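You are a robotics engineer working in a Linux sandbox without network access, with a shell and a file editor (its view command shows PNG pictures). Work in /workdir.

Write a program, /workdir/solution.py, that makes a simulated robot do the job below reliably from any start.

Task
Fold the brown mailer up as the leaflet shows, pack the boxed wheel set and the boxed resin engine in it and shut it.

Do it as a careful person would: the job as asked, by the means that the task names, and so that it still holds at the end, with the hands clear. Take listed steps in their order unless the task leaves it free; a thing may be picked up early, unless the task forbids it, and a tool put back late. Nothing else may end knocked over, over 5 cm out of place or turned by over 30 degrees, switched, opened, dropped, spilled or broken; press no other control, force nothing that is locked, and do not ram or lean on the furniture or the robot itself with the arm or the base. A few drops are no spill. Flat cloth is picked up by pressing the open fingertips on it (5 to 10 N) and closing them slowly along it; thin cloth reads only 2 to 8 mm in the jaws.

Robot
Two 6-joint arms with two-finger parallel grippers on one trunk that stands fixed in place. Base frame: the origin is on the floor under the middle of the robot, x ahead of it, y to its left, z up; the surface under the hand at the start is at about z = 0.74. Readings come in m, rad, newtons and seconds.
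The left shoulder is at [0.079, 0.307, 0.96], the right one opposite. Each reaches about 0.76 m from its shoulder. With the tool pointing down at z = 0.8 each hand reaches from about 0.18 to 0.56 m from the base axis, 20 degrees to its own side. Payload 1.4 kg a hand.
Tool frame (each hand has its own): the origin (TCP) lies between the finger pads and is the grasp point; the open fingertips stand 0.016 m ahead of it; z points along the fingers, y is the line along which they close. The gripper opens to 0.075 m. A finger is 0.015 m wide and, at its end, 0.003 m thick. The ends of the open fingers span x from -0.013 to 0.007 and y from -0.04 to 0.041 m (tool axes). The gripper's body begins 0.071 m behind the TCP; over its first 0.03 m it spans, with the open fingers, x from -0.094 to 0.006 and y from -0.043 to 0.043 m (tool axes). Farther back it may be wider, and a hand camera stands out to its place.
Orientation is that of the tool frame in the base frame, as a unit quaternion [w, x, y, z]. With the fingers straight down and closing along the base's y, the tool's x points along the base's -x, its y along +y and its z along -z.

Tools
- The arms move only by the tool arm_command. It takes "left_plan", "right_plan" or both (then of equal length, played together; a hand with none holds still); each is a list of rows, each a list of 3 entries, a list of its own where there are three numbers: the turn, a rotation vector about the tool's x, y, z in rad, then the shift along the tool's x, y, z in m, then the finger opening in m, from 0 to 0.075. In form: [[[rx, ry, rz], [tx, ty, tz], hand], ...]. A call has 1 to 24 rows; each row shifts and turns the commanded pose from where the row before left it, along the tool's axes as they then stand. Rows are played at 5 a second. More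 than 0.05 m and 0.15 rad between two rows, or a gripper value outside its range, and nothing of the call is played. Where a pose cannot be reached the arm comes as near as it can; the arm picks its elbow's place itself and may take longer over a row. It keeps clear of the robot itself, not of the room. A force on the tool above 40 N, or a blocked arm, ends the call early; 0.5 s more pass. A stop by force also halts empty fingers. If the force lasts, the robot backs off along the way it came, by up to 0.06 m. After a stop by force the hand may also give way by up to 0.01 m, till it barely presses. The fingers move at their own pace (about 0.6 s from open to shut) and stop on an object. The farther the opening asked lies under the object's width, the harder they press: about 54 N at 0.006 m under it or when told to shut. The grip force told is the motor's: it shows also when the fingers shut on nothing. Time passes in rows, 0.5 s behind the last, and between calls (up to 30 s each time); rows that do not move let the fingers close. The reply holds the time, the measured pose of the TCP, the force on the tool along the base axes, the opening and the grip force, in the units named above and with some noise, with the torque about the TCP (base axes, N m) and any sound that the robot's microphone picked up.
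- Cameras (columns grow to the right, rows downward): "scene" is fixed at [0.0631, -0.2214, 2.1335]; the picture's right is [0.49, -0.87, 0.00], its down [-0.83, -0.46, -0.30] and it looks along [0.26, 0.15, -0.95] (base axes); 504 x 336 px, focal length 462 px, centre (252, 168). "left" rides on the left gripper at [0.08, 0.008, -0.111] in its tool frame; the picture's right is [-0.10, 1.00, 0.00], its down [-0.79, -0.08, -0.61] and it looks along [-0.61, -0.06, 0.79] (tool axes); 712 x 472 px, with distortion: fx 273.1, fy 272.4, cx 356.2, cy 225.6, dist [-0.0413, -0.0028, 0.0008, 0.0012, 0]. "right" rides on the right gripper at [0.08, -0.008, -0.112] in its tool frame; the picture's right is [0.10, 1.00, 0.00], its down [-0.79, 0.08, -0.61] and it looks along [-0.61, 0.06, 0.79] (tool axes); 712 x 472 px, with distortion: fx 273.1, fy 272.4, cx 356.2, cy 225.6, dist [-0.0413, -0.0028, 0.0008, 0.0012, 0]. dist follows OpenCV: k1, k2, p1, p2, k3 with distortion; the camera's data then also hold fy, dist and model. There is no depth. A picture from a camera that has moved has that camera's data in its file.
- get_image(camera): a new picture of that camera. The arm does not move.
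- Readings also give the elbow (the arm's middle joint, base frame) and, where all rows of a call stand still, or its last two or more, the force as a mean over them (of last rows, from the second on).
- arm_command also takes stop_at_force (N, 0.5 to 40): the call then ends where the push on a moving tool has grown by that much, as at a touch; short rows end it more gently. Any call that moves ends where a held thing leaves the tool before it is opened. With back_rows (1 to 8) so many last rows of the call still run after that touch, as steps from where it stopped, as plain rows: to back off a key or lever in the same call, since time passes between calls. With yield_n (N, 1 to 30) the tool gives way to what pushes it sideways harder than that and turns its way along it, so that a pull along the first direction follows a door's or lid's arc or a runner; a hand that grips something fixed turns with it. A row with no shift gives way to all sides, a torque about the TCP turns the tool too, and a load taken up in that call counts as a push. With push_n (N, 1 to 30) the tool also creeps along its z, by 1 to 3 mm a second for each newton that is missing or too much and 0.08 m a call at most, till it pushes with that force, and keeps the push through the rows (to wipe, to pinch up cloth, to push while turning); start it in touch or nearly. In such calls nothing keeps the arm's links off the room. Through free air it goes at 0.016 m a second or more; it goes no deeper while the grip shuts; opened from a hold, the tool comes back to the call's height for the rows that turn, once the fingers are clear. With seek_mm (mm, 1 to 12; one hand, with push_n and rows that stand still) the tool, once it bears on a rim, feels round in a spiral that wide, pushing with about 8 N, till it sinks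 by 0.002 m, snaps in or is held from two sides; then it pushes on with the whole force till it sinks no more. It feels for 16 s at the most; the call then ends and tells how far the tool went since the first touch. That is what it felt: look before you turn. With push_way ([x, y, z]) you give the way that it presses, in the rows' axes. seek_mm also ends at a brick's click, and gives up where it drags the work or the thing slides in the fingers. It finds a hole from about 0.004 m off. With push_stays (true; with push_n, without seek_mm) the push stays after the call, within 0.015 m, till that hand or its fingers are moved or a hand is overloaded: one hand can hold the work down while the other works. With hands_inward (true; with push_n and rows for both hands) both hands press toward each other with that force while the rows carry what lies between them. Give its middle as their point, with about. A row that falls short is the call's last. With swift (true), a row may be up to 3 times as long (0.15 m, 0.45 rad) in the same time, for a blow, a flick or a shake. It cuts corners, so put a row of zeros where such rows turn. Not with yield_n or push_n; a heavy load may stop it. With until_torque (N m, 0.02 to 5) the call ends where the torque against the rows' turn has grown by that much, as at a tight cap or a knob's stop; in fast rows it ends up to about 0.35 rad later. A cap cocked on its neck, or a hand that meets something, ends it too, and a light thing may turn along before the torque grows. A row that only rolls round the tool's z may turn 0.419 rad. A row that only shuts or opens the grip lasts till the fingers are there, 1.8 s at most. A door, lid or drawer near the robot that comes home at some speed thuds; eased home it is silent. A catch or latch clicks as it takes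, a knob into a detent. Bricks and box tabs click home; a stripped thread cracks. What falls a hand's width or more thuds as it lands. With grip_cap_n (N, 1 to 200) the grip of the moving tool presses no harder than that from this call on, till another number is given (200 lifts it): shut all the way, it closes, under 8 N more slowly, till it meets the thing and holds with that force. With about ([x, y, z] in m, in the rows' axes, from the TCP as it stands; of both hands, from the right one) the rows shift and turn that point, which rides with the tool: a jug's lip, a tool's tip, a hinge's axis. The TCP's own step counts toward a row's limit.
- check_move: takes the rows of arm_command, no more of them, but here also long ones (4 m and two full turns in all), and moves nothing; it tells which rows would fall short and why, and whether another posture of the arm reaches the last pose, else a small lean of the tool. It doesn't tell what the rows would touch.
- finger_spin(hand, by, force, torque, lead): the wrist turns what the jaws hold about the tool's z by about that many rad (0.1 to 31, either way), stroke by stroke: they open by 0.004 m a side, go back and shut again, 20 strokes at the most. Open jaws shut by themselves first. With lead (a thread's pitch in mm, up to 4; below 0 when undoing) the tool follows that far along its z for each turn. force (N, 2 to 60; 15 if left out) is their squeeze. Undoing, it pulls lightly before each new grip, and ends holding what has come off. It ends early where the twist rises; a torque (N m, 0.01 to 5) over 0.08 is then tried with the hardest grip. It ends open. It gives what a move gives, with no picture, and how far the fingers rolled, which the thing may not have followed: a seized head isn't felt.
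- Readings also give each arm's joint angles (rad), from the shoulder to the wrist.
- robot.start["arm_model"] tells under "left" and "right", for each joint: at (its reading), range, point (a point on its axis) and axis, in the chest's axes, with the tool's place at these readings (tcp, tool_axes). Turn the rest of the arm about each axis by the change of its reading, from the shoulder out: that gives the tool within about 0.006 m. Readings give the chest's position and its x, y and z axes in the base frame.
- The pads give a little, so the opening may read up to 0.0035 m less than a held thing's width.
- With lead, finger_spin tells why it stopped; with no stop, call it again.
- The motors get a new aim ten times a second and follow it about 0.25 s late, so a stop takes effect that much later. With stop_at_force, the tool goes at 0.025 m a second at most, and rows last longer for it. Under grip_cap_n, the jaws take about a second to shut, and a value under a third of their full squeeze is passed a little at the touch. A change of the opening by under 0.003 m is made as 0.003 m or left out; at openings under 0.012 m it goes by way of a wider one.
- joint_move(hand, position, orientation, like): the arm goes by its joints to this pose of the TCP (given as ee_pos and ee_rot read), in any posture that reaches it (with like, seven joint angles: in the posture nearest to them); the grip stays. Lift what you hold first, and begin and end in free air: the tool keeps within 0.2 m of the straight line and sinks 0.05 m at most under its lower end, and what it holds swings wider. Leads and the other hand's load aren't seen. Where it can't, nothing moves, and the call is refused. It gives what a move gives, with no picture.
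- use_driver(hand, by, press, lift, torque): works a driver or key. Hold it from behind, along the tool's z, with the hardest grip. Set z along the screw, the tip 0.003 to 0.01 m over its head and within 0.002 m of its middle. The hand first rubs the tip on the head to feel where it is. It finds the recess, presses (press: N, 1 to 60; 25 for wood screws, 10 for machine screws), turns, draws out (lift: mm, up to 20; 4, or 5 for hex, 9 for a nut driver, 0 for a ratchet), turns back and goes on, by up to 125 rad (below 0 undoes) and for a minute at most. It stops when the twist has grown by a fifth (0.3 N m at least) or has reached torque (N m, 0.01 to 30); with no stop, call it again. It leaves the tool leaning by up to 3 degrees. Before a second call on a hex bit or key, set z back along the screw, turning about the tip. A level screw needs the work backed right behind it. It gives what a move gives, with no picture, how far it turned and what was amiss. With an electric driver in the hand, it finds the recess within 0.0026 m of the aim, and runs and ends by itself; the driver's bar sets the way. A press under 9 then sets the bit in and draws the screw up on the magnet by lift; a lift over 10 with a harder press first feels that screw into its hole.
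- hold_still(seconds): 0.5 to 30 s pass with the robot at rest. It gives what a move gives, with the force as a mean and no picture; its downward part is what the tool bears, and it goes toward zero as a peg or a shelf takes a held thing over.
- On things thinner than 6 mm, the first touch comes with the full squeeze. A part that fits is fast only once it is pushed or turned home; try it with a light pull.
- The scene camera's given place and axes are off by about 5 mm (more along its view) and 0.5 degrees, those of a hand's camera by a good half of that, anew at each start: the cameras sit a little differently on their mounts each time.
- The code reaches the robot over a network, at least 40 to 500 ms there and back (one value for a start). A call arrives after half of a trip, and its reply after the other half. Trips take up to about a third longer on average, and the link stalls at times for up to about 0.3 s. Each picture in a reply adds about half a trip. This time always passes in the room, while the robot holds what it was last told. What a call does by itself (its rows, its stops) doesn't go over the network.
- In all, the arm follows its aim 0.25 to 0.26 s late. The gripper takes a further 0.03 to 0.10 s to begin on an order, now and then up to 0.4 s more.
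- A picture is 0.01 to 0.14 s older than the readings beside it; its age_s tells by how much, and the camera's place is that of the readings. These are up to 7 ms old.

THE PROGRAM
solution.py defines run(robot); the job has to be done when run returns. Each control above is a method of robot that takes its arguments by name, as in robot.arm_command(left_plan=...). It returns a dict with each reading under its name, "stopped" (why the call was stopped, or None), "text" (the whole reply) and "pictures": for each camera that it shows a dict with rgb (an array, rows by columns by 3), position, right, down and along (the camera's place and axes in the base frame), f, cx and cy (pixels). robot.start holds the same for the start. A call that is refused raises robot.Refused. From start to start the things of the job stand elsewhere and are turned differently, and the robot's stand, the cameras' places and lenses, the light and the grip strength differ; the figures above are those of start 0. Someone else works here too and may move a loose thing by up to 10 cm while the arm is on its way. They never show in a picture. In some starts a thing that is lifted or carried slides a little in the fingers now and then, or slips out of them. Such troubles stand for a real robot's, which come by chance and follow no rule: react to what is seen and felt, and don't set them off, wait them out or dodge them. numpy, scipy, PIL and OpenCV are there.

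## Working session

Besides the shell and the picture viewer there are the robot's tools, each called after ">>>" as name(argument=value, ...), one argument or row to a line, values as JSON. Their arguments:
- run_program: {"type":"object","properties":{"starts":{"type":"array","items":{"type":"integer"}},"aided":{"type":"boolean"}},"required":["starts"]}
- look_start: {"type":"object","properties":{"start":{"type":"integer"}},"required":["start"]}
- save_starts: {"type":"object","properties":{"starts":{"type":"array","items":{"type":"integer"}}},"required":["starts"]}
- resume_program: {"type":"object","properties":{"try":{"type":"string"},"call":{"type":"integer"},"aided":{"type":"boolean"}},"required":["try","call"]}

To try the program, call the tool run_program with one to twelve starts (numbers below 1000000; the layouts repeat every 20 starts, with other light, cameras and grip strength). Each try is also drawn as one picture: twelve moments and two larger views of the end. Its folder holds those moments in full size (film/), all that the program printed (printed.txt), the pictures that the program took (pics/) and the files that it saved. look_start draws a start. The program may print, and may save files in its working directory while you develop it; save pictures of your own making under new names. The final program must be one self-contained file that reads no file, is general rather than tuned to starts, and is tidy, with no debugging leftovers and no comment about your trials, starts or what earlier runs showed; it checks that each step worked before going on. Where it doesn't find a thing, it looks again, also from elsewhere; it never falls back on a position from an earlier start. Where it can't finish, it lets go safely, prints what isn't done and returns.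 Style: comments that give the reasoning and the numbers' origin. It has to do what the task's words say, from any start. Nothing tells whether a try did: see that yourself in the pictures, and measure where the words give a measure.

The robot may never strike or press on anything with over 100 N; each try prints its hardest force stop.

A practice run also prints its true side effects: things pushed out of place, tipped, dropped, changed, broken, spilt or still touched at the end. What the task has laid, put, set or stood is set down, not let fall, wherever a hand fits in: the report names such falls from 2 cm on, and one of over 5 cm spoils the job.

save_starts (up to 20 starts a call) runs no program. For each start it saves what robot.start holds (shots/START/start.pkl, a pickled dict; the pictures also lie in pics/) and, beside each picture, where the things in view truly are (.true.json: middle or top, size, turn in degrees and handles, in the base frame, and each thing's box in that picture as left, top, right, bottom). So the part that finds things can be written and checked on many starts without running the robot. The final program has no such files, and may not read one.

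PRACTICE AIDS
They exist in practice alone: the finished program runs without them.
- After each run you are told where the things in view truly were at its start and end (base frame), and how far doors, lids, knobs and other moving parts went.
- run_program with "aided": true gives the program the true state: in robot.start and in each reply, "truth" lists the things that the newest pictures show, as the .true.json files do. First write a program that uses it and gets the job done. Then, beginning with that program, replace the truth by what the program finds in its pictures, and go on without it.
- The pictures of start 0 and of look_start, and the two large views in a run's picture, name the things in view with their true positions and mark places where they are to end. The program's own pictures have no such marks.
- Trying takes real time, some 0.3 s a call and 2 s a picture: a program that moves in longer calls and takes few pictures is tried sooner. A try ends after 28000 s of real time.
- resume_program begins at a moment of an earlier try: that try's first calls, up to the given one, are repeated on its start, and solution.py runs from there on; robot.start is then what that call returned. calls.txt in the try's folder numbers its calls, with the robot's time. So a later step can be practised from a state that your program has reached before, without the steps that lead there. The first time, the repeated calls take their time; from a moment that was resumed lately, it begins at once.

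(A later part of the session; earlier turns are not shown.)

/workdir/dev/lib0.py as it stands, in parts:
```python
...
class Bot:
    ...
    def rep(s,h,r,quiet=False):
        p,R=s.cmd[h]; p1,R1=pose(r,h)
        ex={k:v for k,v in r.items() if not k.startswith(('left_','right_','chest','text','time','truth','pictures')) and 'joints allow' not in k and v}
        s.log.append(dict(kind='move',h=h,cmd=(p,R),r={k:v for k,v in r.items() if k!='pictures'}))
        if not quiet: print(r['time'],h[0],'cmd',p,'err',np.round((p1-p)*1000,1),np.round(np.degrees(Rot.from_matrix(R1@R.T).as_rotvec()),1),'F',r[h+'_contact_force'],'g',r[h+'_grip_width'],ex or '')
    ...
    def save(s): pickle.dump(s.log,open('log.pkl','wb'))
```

>>> run_program(
  starts=[16],
  aided=true,
)

```text
start 16: the program ran to its end; ended at 116 s after 71 calls; force stops 0; side effects: none; picture: runs/004_start16/film.png
truly, at the start (base frame, m): brown mailer middle [0.39, -0.045, 0.741], turned -90.0 degrees; boxed wheel set middle [0.571, 0.189, 0.749], turned -130.0 degrees; brown mailer inside top [0.394, -0.045, 0.743], turned -90.0 degrees; boxed resin engine middle [0.573, -0.282, 0.749], turned -49.0 degrees; brown mailer right inner wall middle [0.39, -0.239, 0.741], turned to 0.0 degrees (shut 90.0, open 0.0); brown mailer right wall top middle [0.39, -0.205, 0.741], turned to 0.0 degrees (shut 90.0, open 0.0); brown mailer right front ear middle [0.303, -0.16, 0.741], turned to -0.0 degrees (shut 90.0, open 0.0); brown mailer left inner wall middle [0.389, 0.149, 0.741], turned to 0.0 degrees (shut 90.0, open 0.0); folded blue t-shirt middle [0.56, 0.653, 0.771], turned -89.0 degrees; brown mailer right outer wall middle [0.39, -0.17, 0.741], turned to -0.0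 degrees (shut 90.0, open 0.0); folded blue t-shirt middle [0.563, 0.657, 0.75], turned -91.0 degrees; brown mailer left wall top middle [0.389, 0.115, 0.741], turned to 0.0 degrees (shut 90.0, open 0.0)
truly, at the end (base frame, m): brown mailer middle [0.39, -0.045, 0.741], turned -90.0 degrees; boxed wheel set middle [0.571, 0.189, 0.749], turned -130.0 degrees; brown mailer inside top [0.394, -0.045, 0.743], turned -90.0 degrees; boxed resin engine middle [0.573, -0.282, 0.749], turned -49.0 degrees; brown mailer right inner wall middle [0.39, -0.239, 0.741], turned to 0.0 degrees (shut 90.0, open 0.0); brown mailer right wall top middle [0.39, -0.205, 0.741], turned to 0.0 degrees (shut 90.0, open 0.0); brown mailer right front ear middle [0.303, -0.16, 0.741], turned to -0.0 degrees (shut 90.0, open 0.0); brown mailer right outer wall middle [0.39, -0.17, 0.741], turned to -0.0 degrees (shut 90.0, open 0.0); folded blue t-shirt middle [0.56, 0.653, 0.771], turned -89.0 degrees; brown mailer left inner wall middle [0.389, 0.149, 0.741], turned to 0.0 degrees (shut 90.0, open 0.0); folded blue t-shirt middle [0.563, 0.657, 0.75], turned -91.0 degrees; brown mailer right back ear middle [0.477, -0.16, 0.741], turned to 0.0 degrees (shut 90.0, open 0.0); brown mailer left wall top middle [0.389, 0.115, 0.741], turned to 0.0 degrees (shut 90.0, open 0.0); brown mailer left front ear middle [0.303, 0.069, 0.741], turned to -0.0 degrees (shut 90.0, open 0.0); brown mailer left outer wall middle [0.389, 0.08, 0.741], turned to -0.0 degrees (shut 90.0, open 0.0); brown mailer right lid wing middle [0.565, -0.15, 0.741], turned to 0.0 degrees (shut 90.0, open 0.0)
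truly, parts that move: brown mailer right inner wall turns from 90 (shut) to 0 (open) degrees: 0 at the start, 0 to 0 on the way, 0 at the end; brown mailer right wall top turns from 90 (shut) to 0 (open) degrees: 0 at the start, 0 to 0 on the way, 0 at the end; brown mailer right front ear turns from 90 (shut) to 0 (open) degrees: -0 at the start, -0 to -0 on the way, -0 at the end; brown mailer left inner wall turns from 90 (shut) to 0 (open) degrees: 0 at the start, 0 to 0 on the way, 0 at the end; brown mailer right outer wall turns from 90 (shut) to 0 (open) degrees: -0 at the start, -0 to -0 on the way, -0 at the end; brown mailer left wall top turns from 90 (shut) to 0 (open) degrees: 0 at the start, 0 to 0 on the way, 0 at the end; brown mailer right back ear turns from 90 (shut) to 0 (open) degrees: 0 at the start, 0 to 0 on the way, 0 at the end; brown mailer front wall turns from 90 (shut) to 0 (open) degrees: 0 at the start, 0 to 0 on the way, 0 at the end
cmd [ 0.433  -0.1026  0.9166] err [-0.5 -0.3 -2.1] [ 0.   0.3 -0.4] F [-4.0, -1.0, -1.1] g 0.075 
48.6 r cmd [ 0.4498 -0.2225  0.7966] err [-1.9  2.6 -0.2] [ 0.2 -0.2 -0.2] F [-7.4, -0.6, -0.2] g 0.075 
50.6 r cmd [ 0.3427 -0.0863  0.8012] err [ 0.  -0.2 -2.7] [-0.   0.2  0.2] F [1.6, 0.4, -0.2] g 0.075 
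53.1 r cmd [ 0.472  -0.2391  0.8918] err [-1.6 -1.   0.5] [-0.1 -0.1  0.2] F [3.5, 0.8, 1.6] g 0.0 
57.0 r cmd [ 0.578  -0.1227  0.8358] err [-0.4 -0.5  0.8] [ 0.4  0.1 -0.5] F [6.9, 1.7, -0.1] g 0.075 
61.6 r cmd [ 0.35 -0.3   0.92] err [ 1.5  2.3 -1.7] [ 0.1 -0.3  0.8] F [-2.0, 0.6, -0.9] g 0.075 
63.4 r cmd [ 0.3  -0.45  0.92] err [0.1 0.7 0.1] [-0.2  0.   0.2] F [-1.9, 1.6, -1.3] g 0.075 
67.8 l cmd [0.5776 0.1081 0.8778] err [-3.2  2.4 -0.2] [0.  0.1 0.4] F [-2.6, 1.2, -0.4] g 0.075 
70.8 l cmd [0.4468 0.1326 0.864 ] err [-0.6 -0.4 -1.9] [ 0.5 -0.1 -0.2] F [-0.9, -0.1, 0.1] g 0.075 
73.1 l cmd [ 0.4813 -0.0728  0.9187] err [0.4 0.4 0.6] [-0.2 -0.  -0.1] F [0.0, -1.1, 0.2] g 0.0 
75.1 l cmd [0.3879 0.002  0.7992] err [ 2.6 -1.5  2.2] [-0.1 -0.5  0.4] F [1.4, -1.8, 0.5] g 0.0748 
77.2 l cmd [0.365  0.0497 0.8166] err [ 0.6  0.1 -2. ] [-0.2  0.5  0.2] F [1.9, -3.2, -0.8] g 0.0748 
79.7 l cmd [0.3894 0.1458 0.8951] err [-0.8  0.7  0.3] [-0.1 -0.1 -0.3] F [-4.2, 2.7, -0.5] g 0.0748 
82.5 l cmd [0.5169 0.1334 0.7995] err [-3.5  0.1 -1.6] [0.6 0.8 0.2] F [-2.8, 0.8, -0.2] g 0.0 
86.7 l cmd [0.4378 0.0094 0.8614] err [ 1.   0.5 -2.6] [-0.   0.3 -0.1] F [1.6, -0.8, -1.5] g 0.0748 
90.7 l cmd [0.541  0.118  0.8091] err [-1.  -0.5 -5.5] [0.  0.4 0.2] F [6.5, -4.3, -1.0] g 0.0748 
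92.7 l cmd [0.4544 0.0516 0.8069] err [ 1.9  2.7 -2.1] [0.2 0.1 0.5] F [4.4, -3.5, -1.7] g 0.0748 
96.5 l cmd [0.4837 0.1083 0.9206] err [ 0.4 -0.2 -5.3] [ 0.5  0.4 -0.3] F [-6.8, 1.8, -2.0] g 0.0 
98.4 l cmd [0.5531 0.0442 0.8199] err [0.2 0.9 1.3] [-0.1  0.5  0.5] F [-7.6, 3.9, 0.4] g 0.0745 
101.5 l cmd [0.4464 0.153  0.9111] err [-1.4 -1.8 -0.5] [ 0.   0.  -0.3] F [-7.0, 2.2, -1.7] g 0.0745 
103.9 l cmd [0.5619 0.0512 0.853 ] err [-0.1 -0.5  2.8] [0.3 0.  0. ] F [7.6, -1.8, 0.0] g 0.0745 
106.9 l cmd [0.4027 0.0922 0.8747] err [ 2.1 -0.3 -2.4] [-0.3  0.2  0.5] F [-0.8, 1.0, -0.1] g 0.0 
109.2 l cmd [ 0.3656 -0.0938  0.833 ] err [-3.6  1.1  0.7] [-0.2  0.6  0.3] F [-1.1, 1.0, 0.3] g 0.075 
113.7 l cmd [0.35 0.3  0.92] err [-1.5 -0.7 -1.1] [-0.1  0.  -0.3] F [-4.7, -0.9, -2.3] g 0.075 
115.5 l cmd [0.3  0.45 0.92] err [-2.7 -1.2 -2.1] [0.3 0.2 0.3] F [-0.7, -0.9, -1.1] g 0.075 
taken
```

```bash
cd /workdir; d=$(ls -d runs/* | tail -1); ls $d; python3 - <<E
from PIL import Image
import glob
f=sorted(glob.glob('$d/pics/*_right.png'))[1:]+sorted(glob.glob('$d/pics/*_left.png'))[1:]
W=Image.new('RGB',(356*5,236*5))
for i,n in enumerate(f[:25]):
    W.paste(Image.open(n).rotate(180).resize((356,236)),((i%5)*356,(i//5)*236))
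W.save('v/a.png')
E
```

```text
calls.txt
film
film.png
log.pkl
pics
printed.txt
solution.py
```

View /workdir/v/a.png

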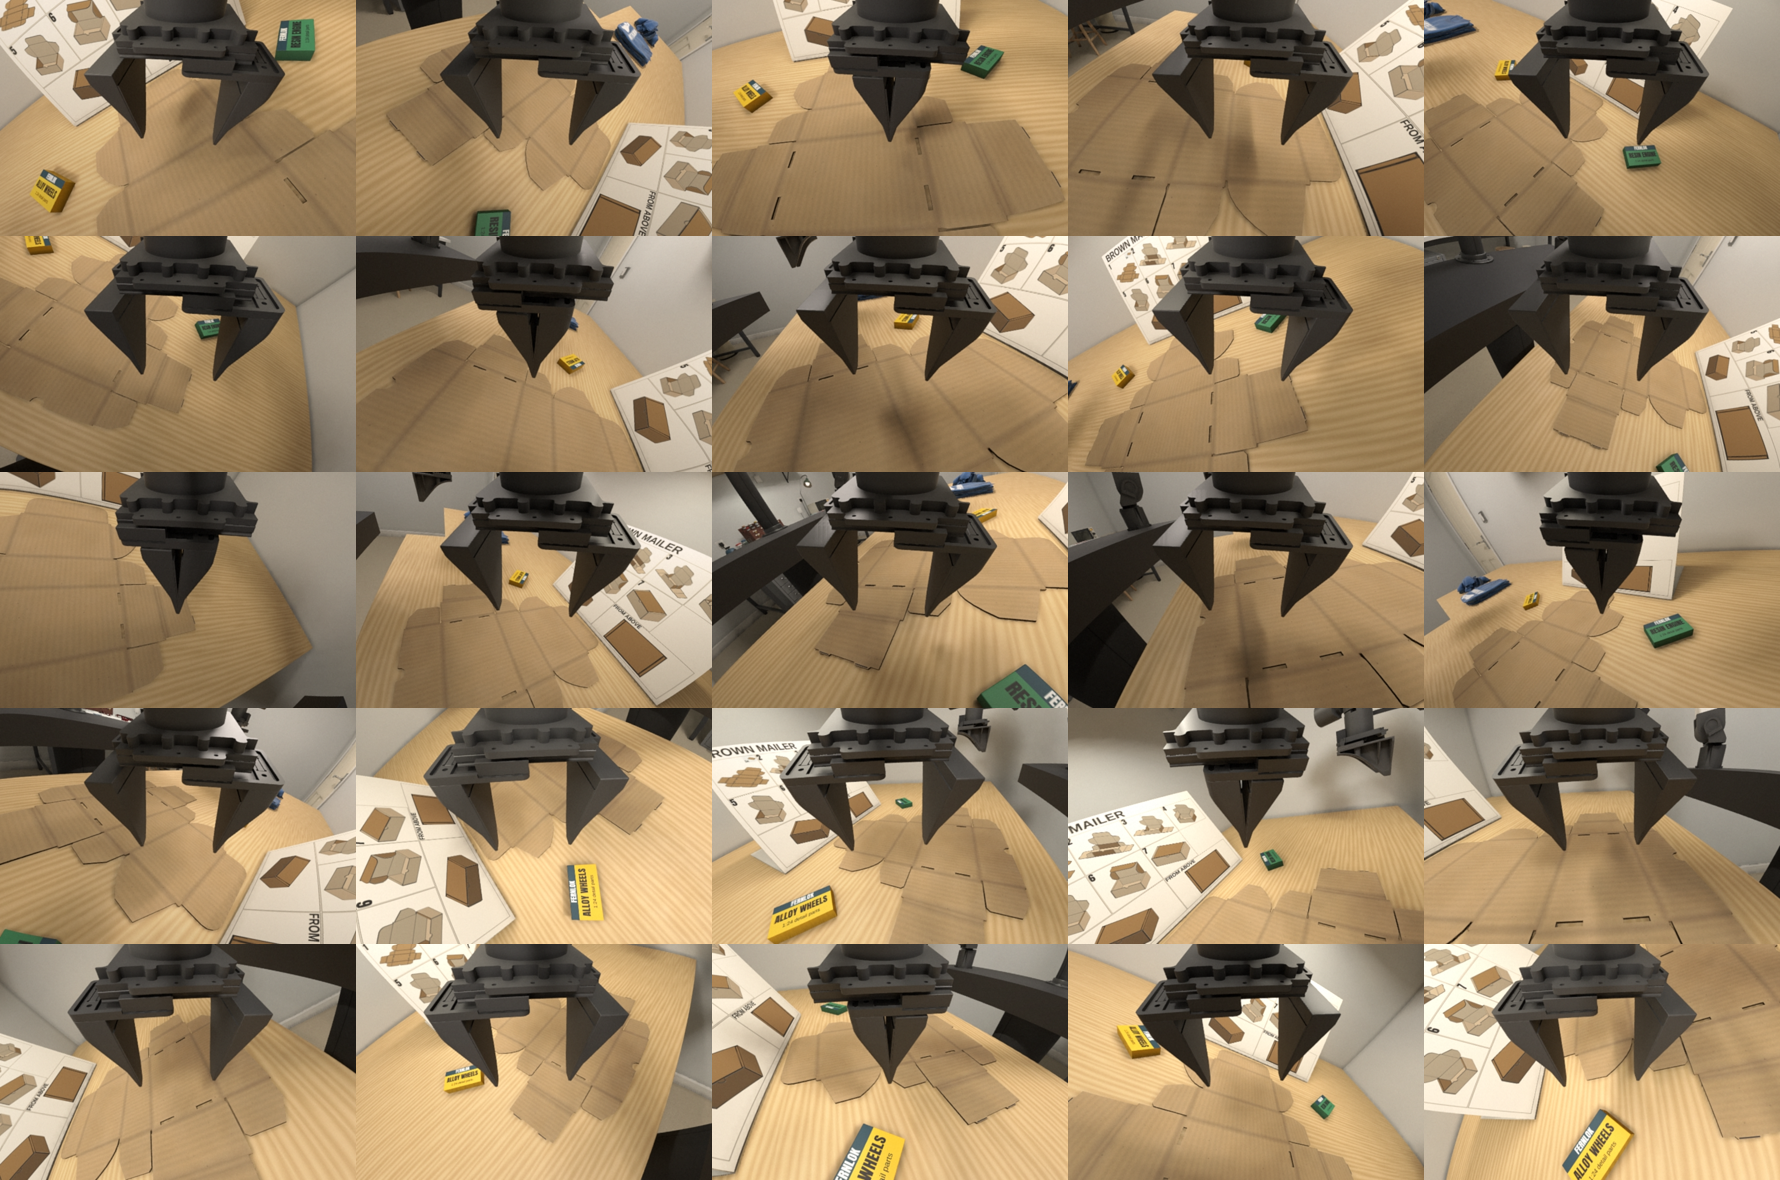

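```bash
cd /workdir; cat > dev/vis0.py <<'E'
import numpy as np, cv2, pickle
def camR(p):
    R=np.array([p['right'],p['down'],p['along']]).T
    u,_,v=np.linalg.svd(R); return u@v
def project(p,X,R=None,t=None):
    R=camR(p) if R is None else R; t=p['position'] if t is None else t
    C=(X-t)@R; z=np.maximum(C[...,2],1e-3); x=C[...,0]/z; y=C[...,1]/z
    r2=x*x+y*y; ok=(C[...,2]>0.01)&(r2<4.0)
    if 'dist' in p:
        k1,k2,p1,p2,k3=p['dist']; r2=np.minimum(r2,4.0); f=1+k1*r2+k2*r2*r2+k3*r2**3
        x,y=x*f+2*p1*x*y+p2*(r2+2*x*x),y*f+p1*(r2+2*y*y)+2*p2*x*y
    return np.stack([p['f']*x+p['cx'],p.get('fy',p['f'])*y+p['cy']],-1),ok
def ortho(p,c,yaw=0,res=0.001,z=0.743,R=None,t=None,xr=(-0.15,0.31),yr=0.26):
    xs=np.arange(xr[1],xr[0],-res); ys=np.arange(yr,-yr,-res)
    X,Y=np.meshgrid(xs,ys,indexing='ij')
    P=np.stack([c[0]+X*np.cos(yaw)-Y*np.sin(yaw),c[1]+X*np.sin(yaw)+Y*np.cos(yaw),np.full_like(X,z)],-1)
    uv,ok=project(p,P,R,t); uv[~ok]=-10
    return cv2.remap(p['rgb'],uv[...,0].astype('f4'),uv[...,1].astype('f4'),cv2.INTER_CUBIC)
E
python3 - <<'E'
import sys; sys.path.insert(0,'dev')
from vis0 import *
L=[l for l in pickle.load(open('runs/004_start16/log.pkl','rb')) if l['kind']=='pic']
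ims=[]
for i in [1,5,8,9,11,14,15,17,21,28,23,32]:
    p=L[i]['r']['pictures'][L[i]['h']]
    o=ortho(p,[0.3897,-0.0453],0.002)
    for x in(-0.0565,0.0565,0.1194,0.2292): cv2.line(o,(170,int(310-x*1000)),(350,int(310-x*1000)),(0,0,255),1)
    for y in(-0.0933,0.0933,0.16,-0.16): cv2.line(o,(int(260-y*1000),254),(int(260-y*1000),366),(0,0,255),1)
    cv2.putText(o,str(i),(5,25),0,1,(255,0,0),2); ims.append(o)
W=np.vstack([np.hstack(ims[i:i+4]) for i in(0,4,8)])
cv2.imwrite('v/a.png',cv2.resize(W[...,::-1],None,fx=0.8,fy=0.8,interpolation=cv2.INTER_AREA))
E
```

```text
(no output)
```

View /workdir/v/a.png

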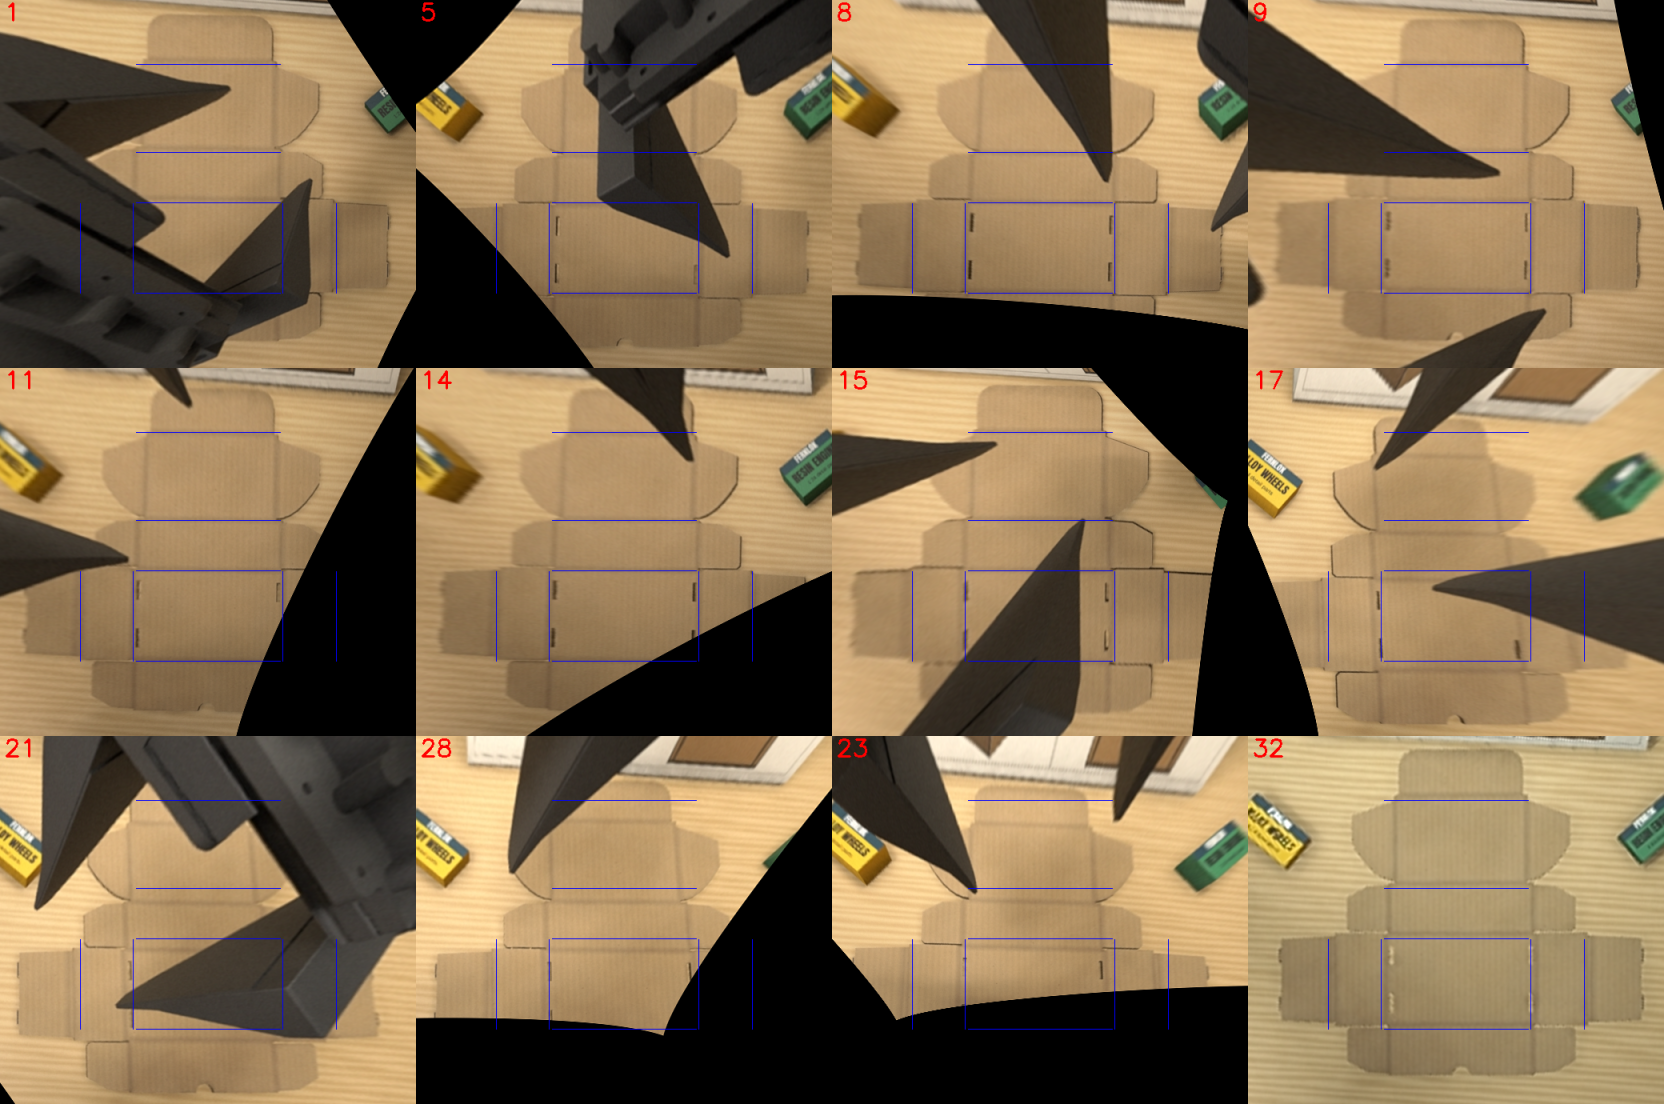

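```bash
cd /workdir; python3 - <<'E'
import sys; sys.path.insert(0,'dev')
from vis0 import *
L=[l for l in pickle.load(open('runs/004_start16/log.pkl','rb')) if l['kind']=='pic']
ims=[]
for i in [9,11]:
    p=L[i]['r']['pictures'][L[i]['h']]
    o=ortho(p,[0.3897,-0.0453],0.002,res=0.0004)[:,600:].copy()
    o=np.clip((o.astype(float)-[100,70,30])*2,0,255).astype('u1')
    for x in range(-140,310,20):
        cv2.putText(o,str(x),(2,int((310-x)*2.5)),0,0.4,(0,0,255),1)
        for y in range(0,260,20): cv2.circle(o,(int(50+y*2.5),int((310-x)*2.5)),1,(0,0,255),-1)
    for y in range(0,260,20): cv2.putText(o,str(y),(int(45+y*2.5),12),0,0.4,(0,0,255),1)
    ims.append(o)
cv2.imwrite('v/a.png',np.hstack(ims)[...,::-1])
E
```

```text
(no output)
```

View /workdir/v/a.png

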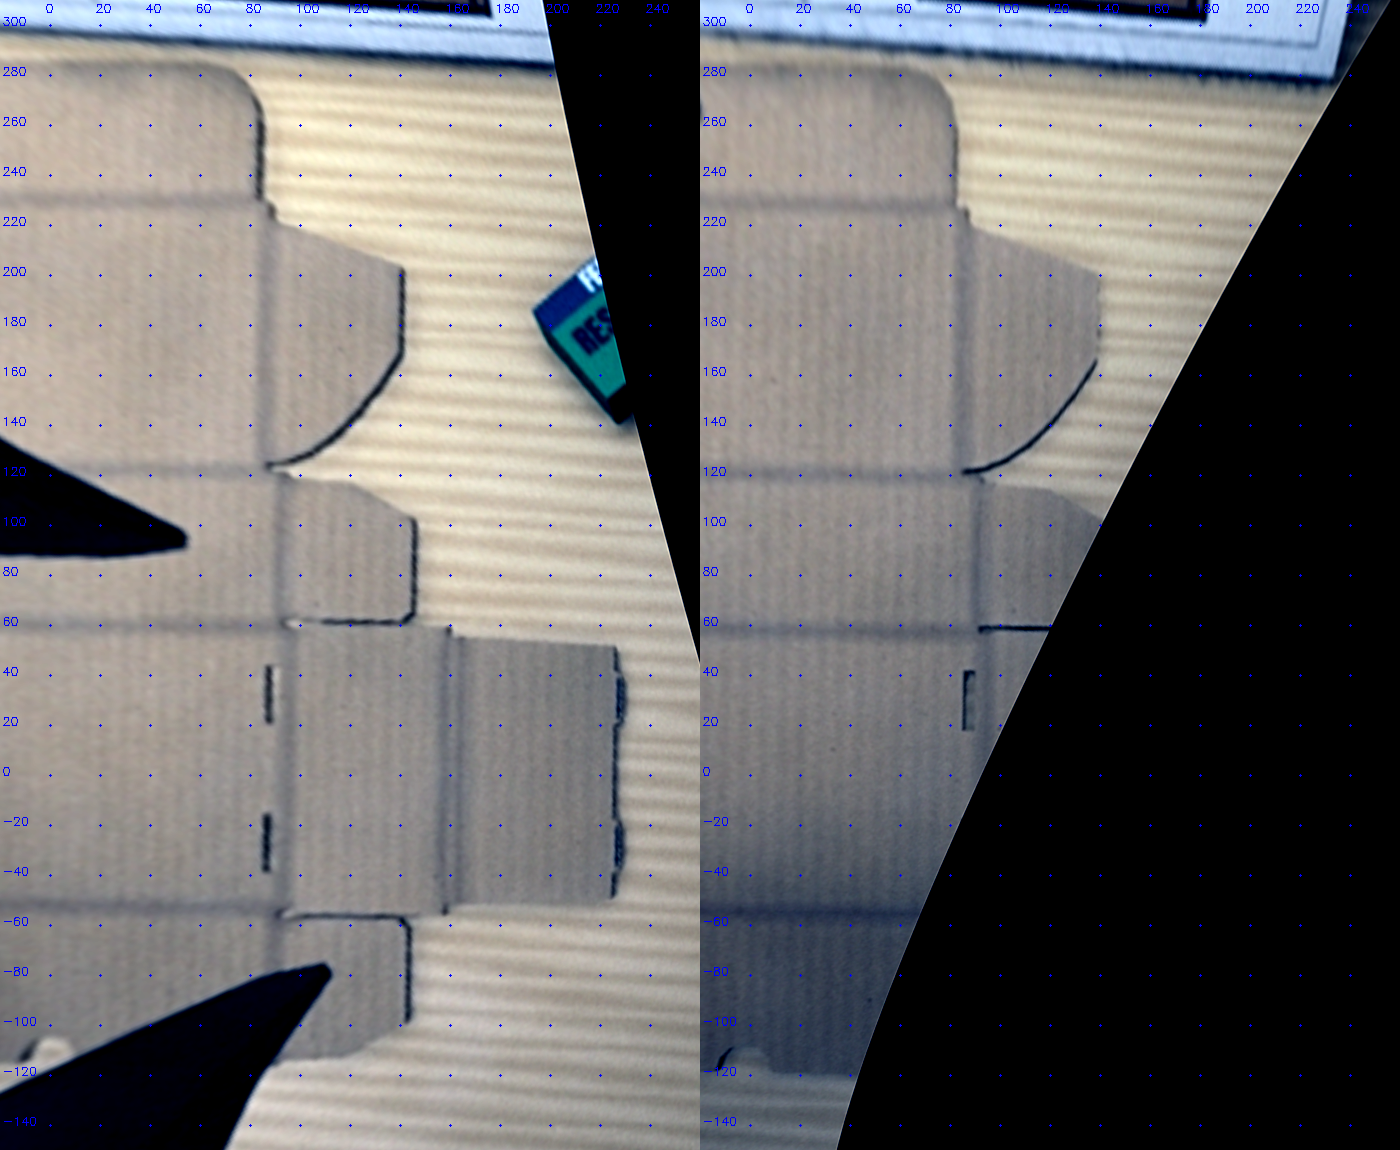

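```bash
cd /workdir; cat > dev/model0.py <<'E'
import numpy as np, cv2
from scipy.spatial.transform import Rotation as Rot
from scipy.ndimage import gaussian_filter1d
from vis0 import *
TH=0.0028
half=np.array([(-110,0),(-112,6),(-119.4,10),(-119.4,90),(-116,98),(-114,120),(-100.5,143.5),(-62,143.5),(-57.5,141),(-56.5,156.3),(-53.5,160),(-50.5,224),(-40,224),(-38,227),(-22,227),(-20,224),(20,224),(22,227),(38,227),(40,224),(50.5,224),(53.5,160),(56.5,156.3),(57.5,141),(62,143.5),(100.5,143.5),(114,120),(116,98),(120,90),(123,99),(131,112),(144,124),(166,139),(200,139.5),(218,88),(228,86),(229.2,82),(262,82),(273,79),(281,71),(284,60),(284,0)])/1000
OUT=np.vstack([half,half[-2:0:-1]*[1,-1]])
CRE=[((x,-y),(x,y)) for x,y in[(-56.5,88),(56.5,88),(119.4,82),(229.2,80)]]
for s in(1,-1): CRE+=[((-116,s*90),(-60,s*90)),((116,s*90),(60,s*90)),((124,s*84),(220,s*84)),((-16,s*93.3),(16,s*93.3))]
CRE=np.array(CRE)/1000
def samples(step=0.004):
    P=[];T=[];K=[];I=[]
    segs=[(OUT[i],OUT[(i+1)%len(OUT)],0) for i in range(len(OUT))]+[(a,b,1) for a,b in CRE]
    for j,(a,b,k) in enumerate(segs):
        l=np.linalg.norm(b-a)
        if l<0.0095: continue
        n=int(l/step)
        for t in (np.arange(n)+0.5)/n: P.append(a+(b-a)*t);T.append((b-a)/l);K.append(k);I.append(j)
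    P=np.c_[P,np.zeros(len(P))];T=np.c_[T,np.zeros(len(P))]
    return P,T,np.array(K),np.array(I),segs
P0,T0,K0,I0,SEGS=samples()
N0=np.c_[-T0[:,1],T0[:,0],T0[:,2]]  # outward
def logl(p):
    return np.log(p['rgb'].astype('f4')@np.array([0.5,0.5,0.0],'f4')+8)
def bright(p):
    im=cv2.GaussianBlur(p['rgb'].astype('f4'),(0,0),1)
    bad=((im[...,0]<70)|(im[...,0]<1.2*im[...,2])).astype('u1')
    bad=cv2.morphologyEx(bad,cv2.MORPH_OPEN,np.ones((5,5),'u1'))
    return 1-cv2.dilate(bad,np.ones((9,9),'u1'))
def responses(p,L,M,X,T,N,K,R,t,W):
    side=(np.einsum('ij,ij->i',t-X,N)/np.linalg.norm(t-X,axis=1)>0.12)&(K==0)
    X=X-np.outer(side,[0,0,TH/2])
    uv,ok=project(p,X,R,t); d=project(p,X+T*0.001,R,t)[0]-uv; sc=np.linalg.norm(d,axis=1)+1e-9; d/=sc[:,None]
    n=np.c_[-d[:,1],d[:,0]]; m=np.einsum('ij,ij->i',project(p,X+N*0.001,R,t)[0]-uv,n); n*=np.sign(m)[:,None]; m=np.abs(m)
    s=np.arange(-W-6,W+6.1,0.5)
    G=(uv[:,None,None]+s[None,:,None,None]*n[:,None,None]+np.array([-2,-1,0,1,2])[None,None,:,None]*d[:,None,None]).astype('f4').reshape(len(X),-1,2)
    pr=cv2.remap(L,G[...,0],G[...,1],cv2.INTER_LINEAR,borderMode=cv2.BORDER_REPLICATE).reshape(len(X),-1,5).mean(2)
    mk=cv2.remap(M,G[...,0],G[...,1],cv2.INTER_NEAREST).reshape(len(X),-1,5).min(2)
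    step=gaussian_filter1d(pr,1.6,axis=1,order=1)*6
    r1=gaussian_filter1d(pr,2.2,axis=1,order=2)*14
    r2=gaussian_filter1d(pr,4,axis=1,order=2)*60
    r=np.where((K==1)[:,None],r2,np.where(side[:,None],r1,step))
    r=np.tanh(np.maximum(r,0)/0.15)*mk*ok[:,None]
    return X,uv,n,s[12:-12],r[:,12:-12],m
def refine(p,Xw,T,N,K,R,t,sig=(8,5,3,2,1.5,1.2,1.2),ret=False):
    L=logl(p);M=bright(p); R0,t0=R,t
    for sg in sig:
        X,uv,n,s,r,m=responses(p,L,M,Xw,T,N,K,R,t,int(2.5*sg)+1)
        J=[]
        for k in range(6):
            e=np.zeros(6);e[k]=1e-4
            J.append(np.einsum('ij,ij->i',project(p,X,Rot.from_rotvec(e[3:]).as_matrix()@R,t+e[:3])[0]-uv,n)/1e-4)
        J=np.array(J).T; x=np.zeros(6)
        pk=(r>=np.roll(r,1,1))&(r>np.roll(r,-1,1))
        den=np.roll(r,1,1)+np.roll(r,-1,1)-2*r
        sp=s+np.clip(0.25*(np.roll(r,1,1)-np.roll(r,-1,1))/np.minimum(den,-1e-9),-.25,.25)
        x0=np.r_[t-t0,Rot.from_matrix(R@R0.T).as_rotvec()]; Pr=np.diag(1/np.array([.01]*3+[.05]*3)**2)*10
        for it in range(6):
            w=pk*r**2*np.exp(-0.5*((sp-(J@x)[:,None])/sg)**2); ws=w.sum(1)
            y=(w*sp).sum(1)/(ws+1e-9); wt=ws/(ws+0.1)/sg**2
            H=J.T@(J*wt[:,None])
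            x=np.linalg.solve(H+Pr,J.T@(wt*y)-Pr@x0)
        R=Rot.from_rotvec(x[3:]).as_matrix()@R; t=t+x[:3]
    wt*=sg**2
    return R,t,dict(score=wt.sum(),vis=(r.max(1)>0).sum(),res=y-J@x,wt=wt,H=H,m=m,X=X,uv=uv+n*y[:,None],n=n)
E
cat > dev/fit1.py <<'E'
import sys,time; sys.path.insert(0,'dev')
from model0 import *
np.set_printoptions(precision=1,suppress=True,linewidth=200)
L=[l for l in pickle.load(open('runs/004_start16/log.pkl','rb')) if l['kind']=='pic']
Rm=Rot.from_euler('z',0.002).as_matrix(); c=np.array([0.3897,-0.0453,0.7428])
X=P0@Rm.T+c;T=T0@Rm.T;N=N0@Rm.T
out=[]
for i,l in enumerate(L[:32]):
    h=l['h'];p=l['r']['pictures'][h]; R0=camR(p);t0=p['position']
    best=None
    tcp=np.array(l['last'][h+'_ee_pos'])
    for rv in [(0,0,0),(0,-.04,0),(.04,0,0),(-.04,0,0),(0,.04,0),(-.03,-.04,0),(.03,-.04,0)]:
        r=refine(p,X,T,N,K0,Rot.from_rotvec(rv).as_matrix()@R0,t0)
        if best is None or r[2]['score']>best[2]['score']: best=r
    R,t,I=best; D=R@R0.T
    print(i,h,int(I['score']),I['vis'],'rms %.2f'%np.sqrt((I['wt']*I['res']**2).sum()/I['wt'].sum()),'dcam',(t-t0)*1000,'dtcp',(t+D@(tcp-t0)-tcp)*1000,'rot',np.degrees(Rot.from_matrix(D).as_rotvec()))
    out.append((h,R,t,I,{k:v for k,v in p.items() if k!='rgb'},l['last']))
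pickle.dump(out,open('dev/fit1.pkl','wb'))
E
time python3 dev/fit1.py
```

```text
0 right 136 291 rms 0.93 dcam [ 2.  -3.1  0.8] dtcp [ 1.8 -1.4  0.9] rot [-0.3 -0.1  1.7]
1 right 292 397 rms 0.86 dcam [-3.9 -5.2 -5.3] dtcp [-4.6 -2.9 -3.9] rot [1.1 0.1 0.4]
2 right 213 350 rms 1.00 dcam [-1.5 -1.8 -1.6] dtcp [ 0.  -0.4 -0.5] rot [-0.2 -0.9  1.4]
3 right 240 409 rms 1.10 dcam [-4.3 -3.4 -2.3] dtcp [-3.2 -2.5 -1.4] rot [ 0.5 -0.5 -0.1]
4 right 333 450 rms 0.74 dcam [-0.9  0.2 -2.2] dtcp [-0.9  1.7 -1.8] rot [ 0.3 -0.2  0.7]
5 right 270 415 rms 0.97 dcam [ 0.7 -2.5 -4.7] dtcp [ 2.9  0.4 -4.2] rot [ 0.9 -0.8  1. ]
6 right 252 345 rms 0.77 dcam [-2.2  2.8  1. ] dtcp [-2.7  1.9 -0.4] rot [-0.9 -0.8  0.8]
7 right 232 386 rms 0.97 dcam [-1.7 -1.7 -0.5] dtcp [-1.4 -1.3 -0. ] rot [ 0.1 -0.9  0.6]
8 right 327 445 rms 0.84 dcam [-1.9  0.3 -3.9] dtcp [-0.1  1.8 -2. ] rot [ 0.1 -1.2  0.9]
9 right 427 540 rms 0.77 dcam [-2.9 -1.7 -3.4] dtcp [-3.  -0.7 -2.5] rot [ 0.6 -0.4  0.5]
10 right 250 417 rms 0.86 dcam [ 0.6 -2.6 -1.5] dtcp [ 3.4 -0.  -1.8] rot [ 0.7 -0.6  1.5]
11 right 351 493 rms 0.91 dcam [-4.3 -3.  -3.2] dtcp [-3.8 -1.7 -1.5] rot [ 0.4 -0.9  0.5]
12 right 275 385 rms 0.86 dcam [-2.6  1.4 -2.9] dtcp [-2.   2.7 -2.1] rot [ 1.  -0.8  0.3]
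13 right 240 343 rms 0.70 dcam [-1.  -0.8  0.2] dtcp [-0.7 -0.8  0.2] rot [-0.  -1.   0.5]
14 right 373 489 rms 0.78 dcam [-2.3 -0.7 -2.3] dtcp [-2.1  0.6 -0.7] rot [ 0.2 -0.9  0.7]
15 right 345 491 rms 0.90 dcam [-5.7 -5.3 -2.5] dtcp [-4.7 -4.5 -2.1] rot [ 0.4 -0.4 -0.2]
16 left 240 349 rms 0.83 dcam [-12.6   2.6  -1.1] dtcp [-3.8 -2.1  0.3] rot [-2.  -3.5  1.2]
17 left 392 548 rms 0.79 dcam [-6.9 -5.3 -4.3] dtcp [-0.2 -6.1  1.6] rot [-1.2 -4.   0.9]
18 left 193 264 rms 0.73 dcam [ -6.  -12.1  -6.5] dtcp [ -2.5 -13.6   1.7] rot [-2.  -3.4  0.2]
19 left 265 408 rms 0.70 dcam [-8.4 -8.6 -1.5] dtcp [ -2.8 -10.2   1.1] rot [-1.4 -3.8  0.6]
20 left 353 510 rms 0.85 dcam [-10.5  -3.7  -2.8] dtcp [-3.5 -7.7  3.6] rot [-2.8 -3.3  1. ]
21 left 330 456 rms 0.81 dcam [ -8.7  -4.8 -11.1] dtcp [ 0.8 -7.9 -6.4] rot [-1.6 -4.3  0.4]
22 left 312 428 rms 0.91 dcam [-2.9 -5.4 13. ] dtcp [ 10.8 -10.3  11.9] rot [-2.7 -7.6  1. ]
23 left 282 405 rms 0.83 dcam [-6.2 -4.2 -3.8] dtcp [-0.6 -4.5  4. ] rot [-1.2 -3.8  0.7]
24 left 138 224 rms 0.99 dcam [-11.4  -0.1  -5.9] dtcp [-3.1 -3.8 -0.6] rot [-2.3 -3.6  1.1]
25 left 267 456 rms 1.14 dcam [-11.8   0.9  -1. ] dtcp [-3.3 -4.7  2.1] rot [-2.7 -3.6  1.1]
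26 left 350 472 rms 0.88 dcam [-8.  -5.4 -4.9] dtcp [-1.7 -4.8  3. ] rot [-0.9 -4.1  1. ]
27 left 262 406 rms 1.03 dcam [-8.8 -2.4 -4.2] dtcp [-2.6 -2.3  4.7] rot [-1.9 -4.1  1.4]
28 left 248 360 rms 0.97 dcam [ -5.7  -0.7 -11.1] dtcp [ 2.2 -3.6 -5.4] rot [-1.5 -4.1 -0. ]
29 left 202 300 rms 1.09 dcam [-9.2 -4.7 -2.5] dtcp [-4.3 -2.7  5.3] rot [-0.7 -3.7  1.4]
30 left 427 569 rms 0.84 dcam [-7.1 -2.8 -4.2] dtcp [-0.4 -4.5 -1.7] rot [-1.4 -3.9  1.2]
31 left 140 206 rms 0.61 dcam [-11.8  -8.7  -0.1] dtcp [ -5.6 -12.4   1.2] rot [-2.1 -3.2  1. ]
real	0m15.557s
user	0m16.138s
sys	0m1.039s
```

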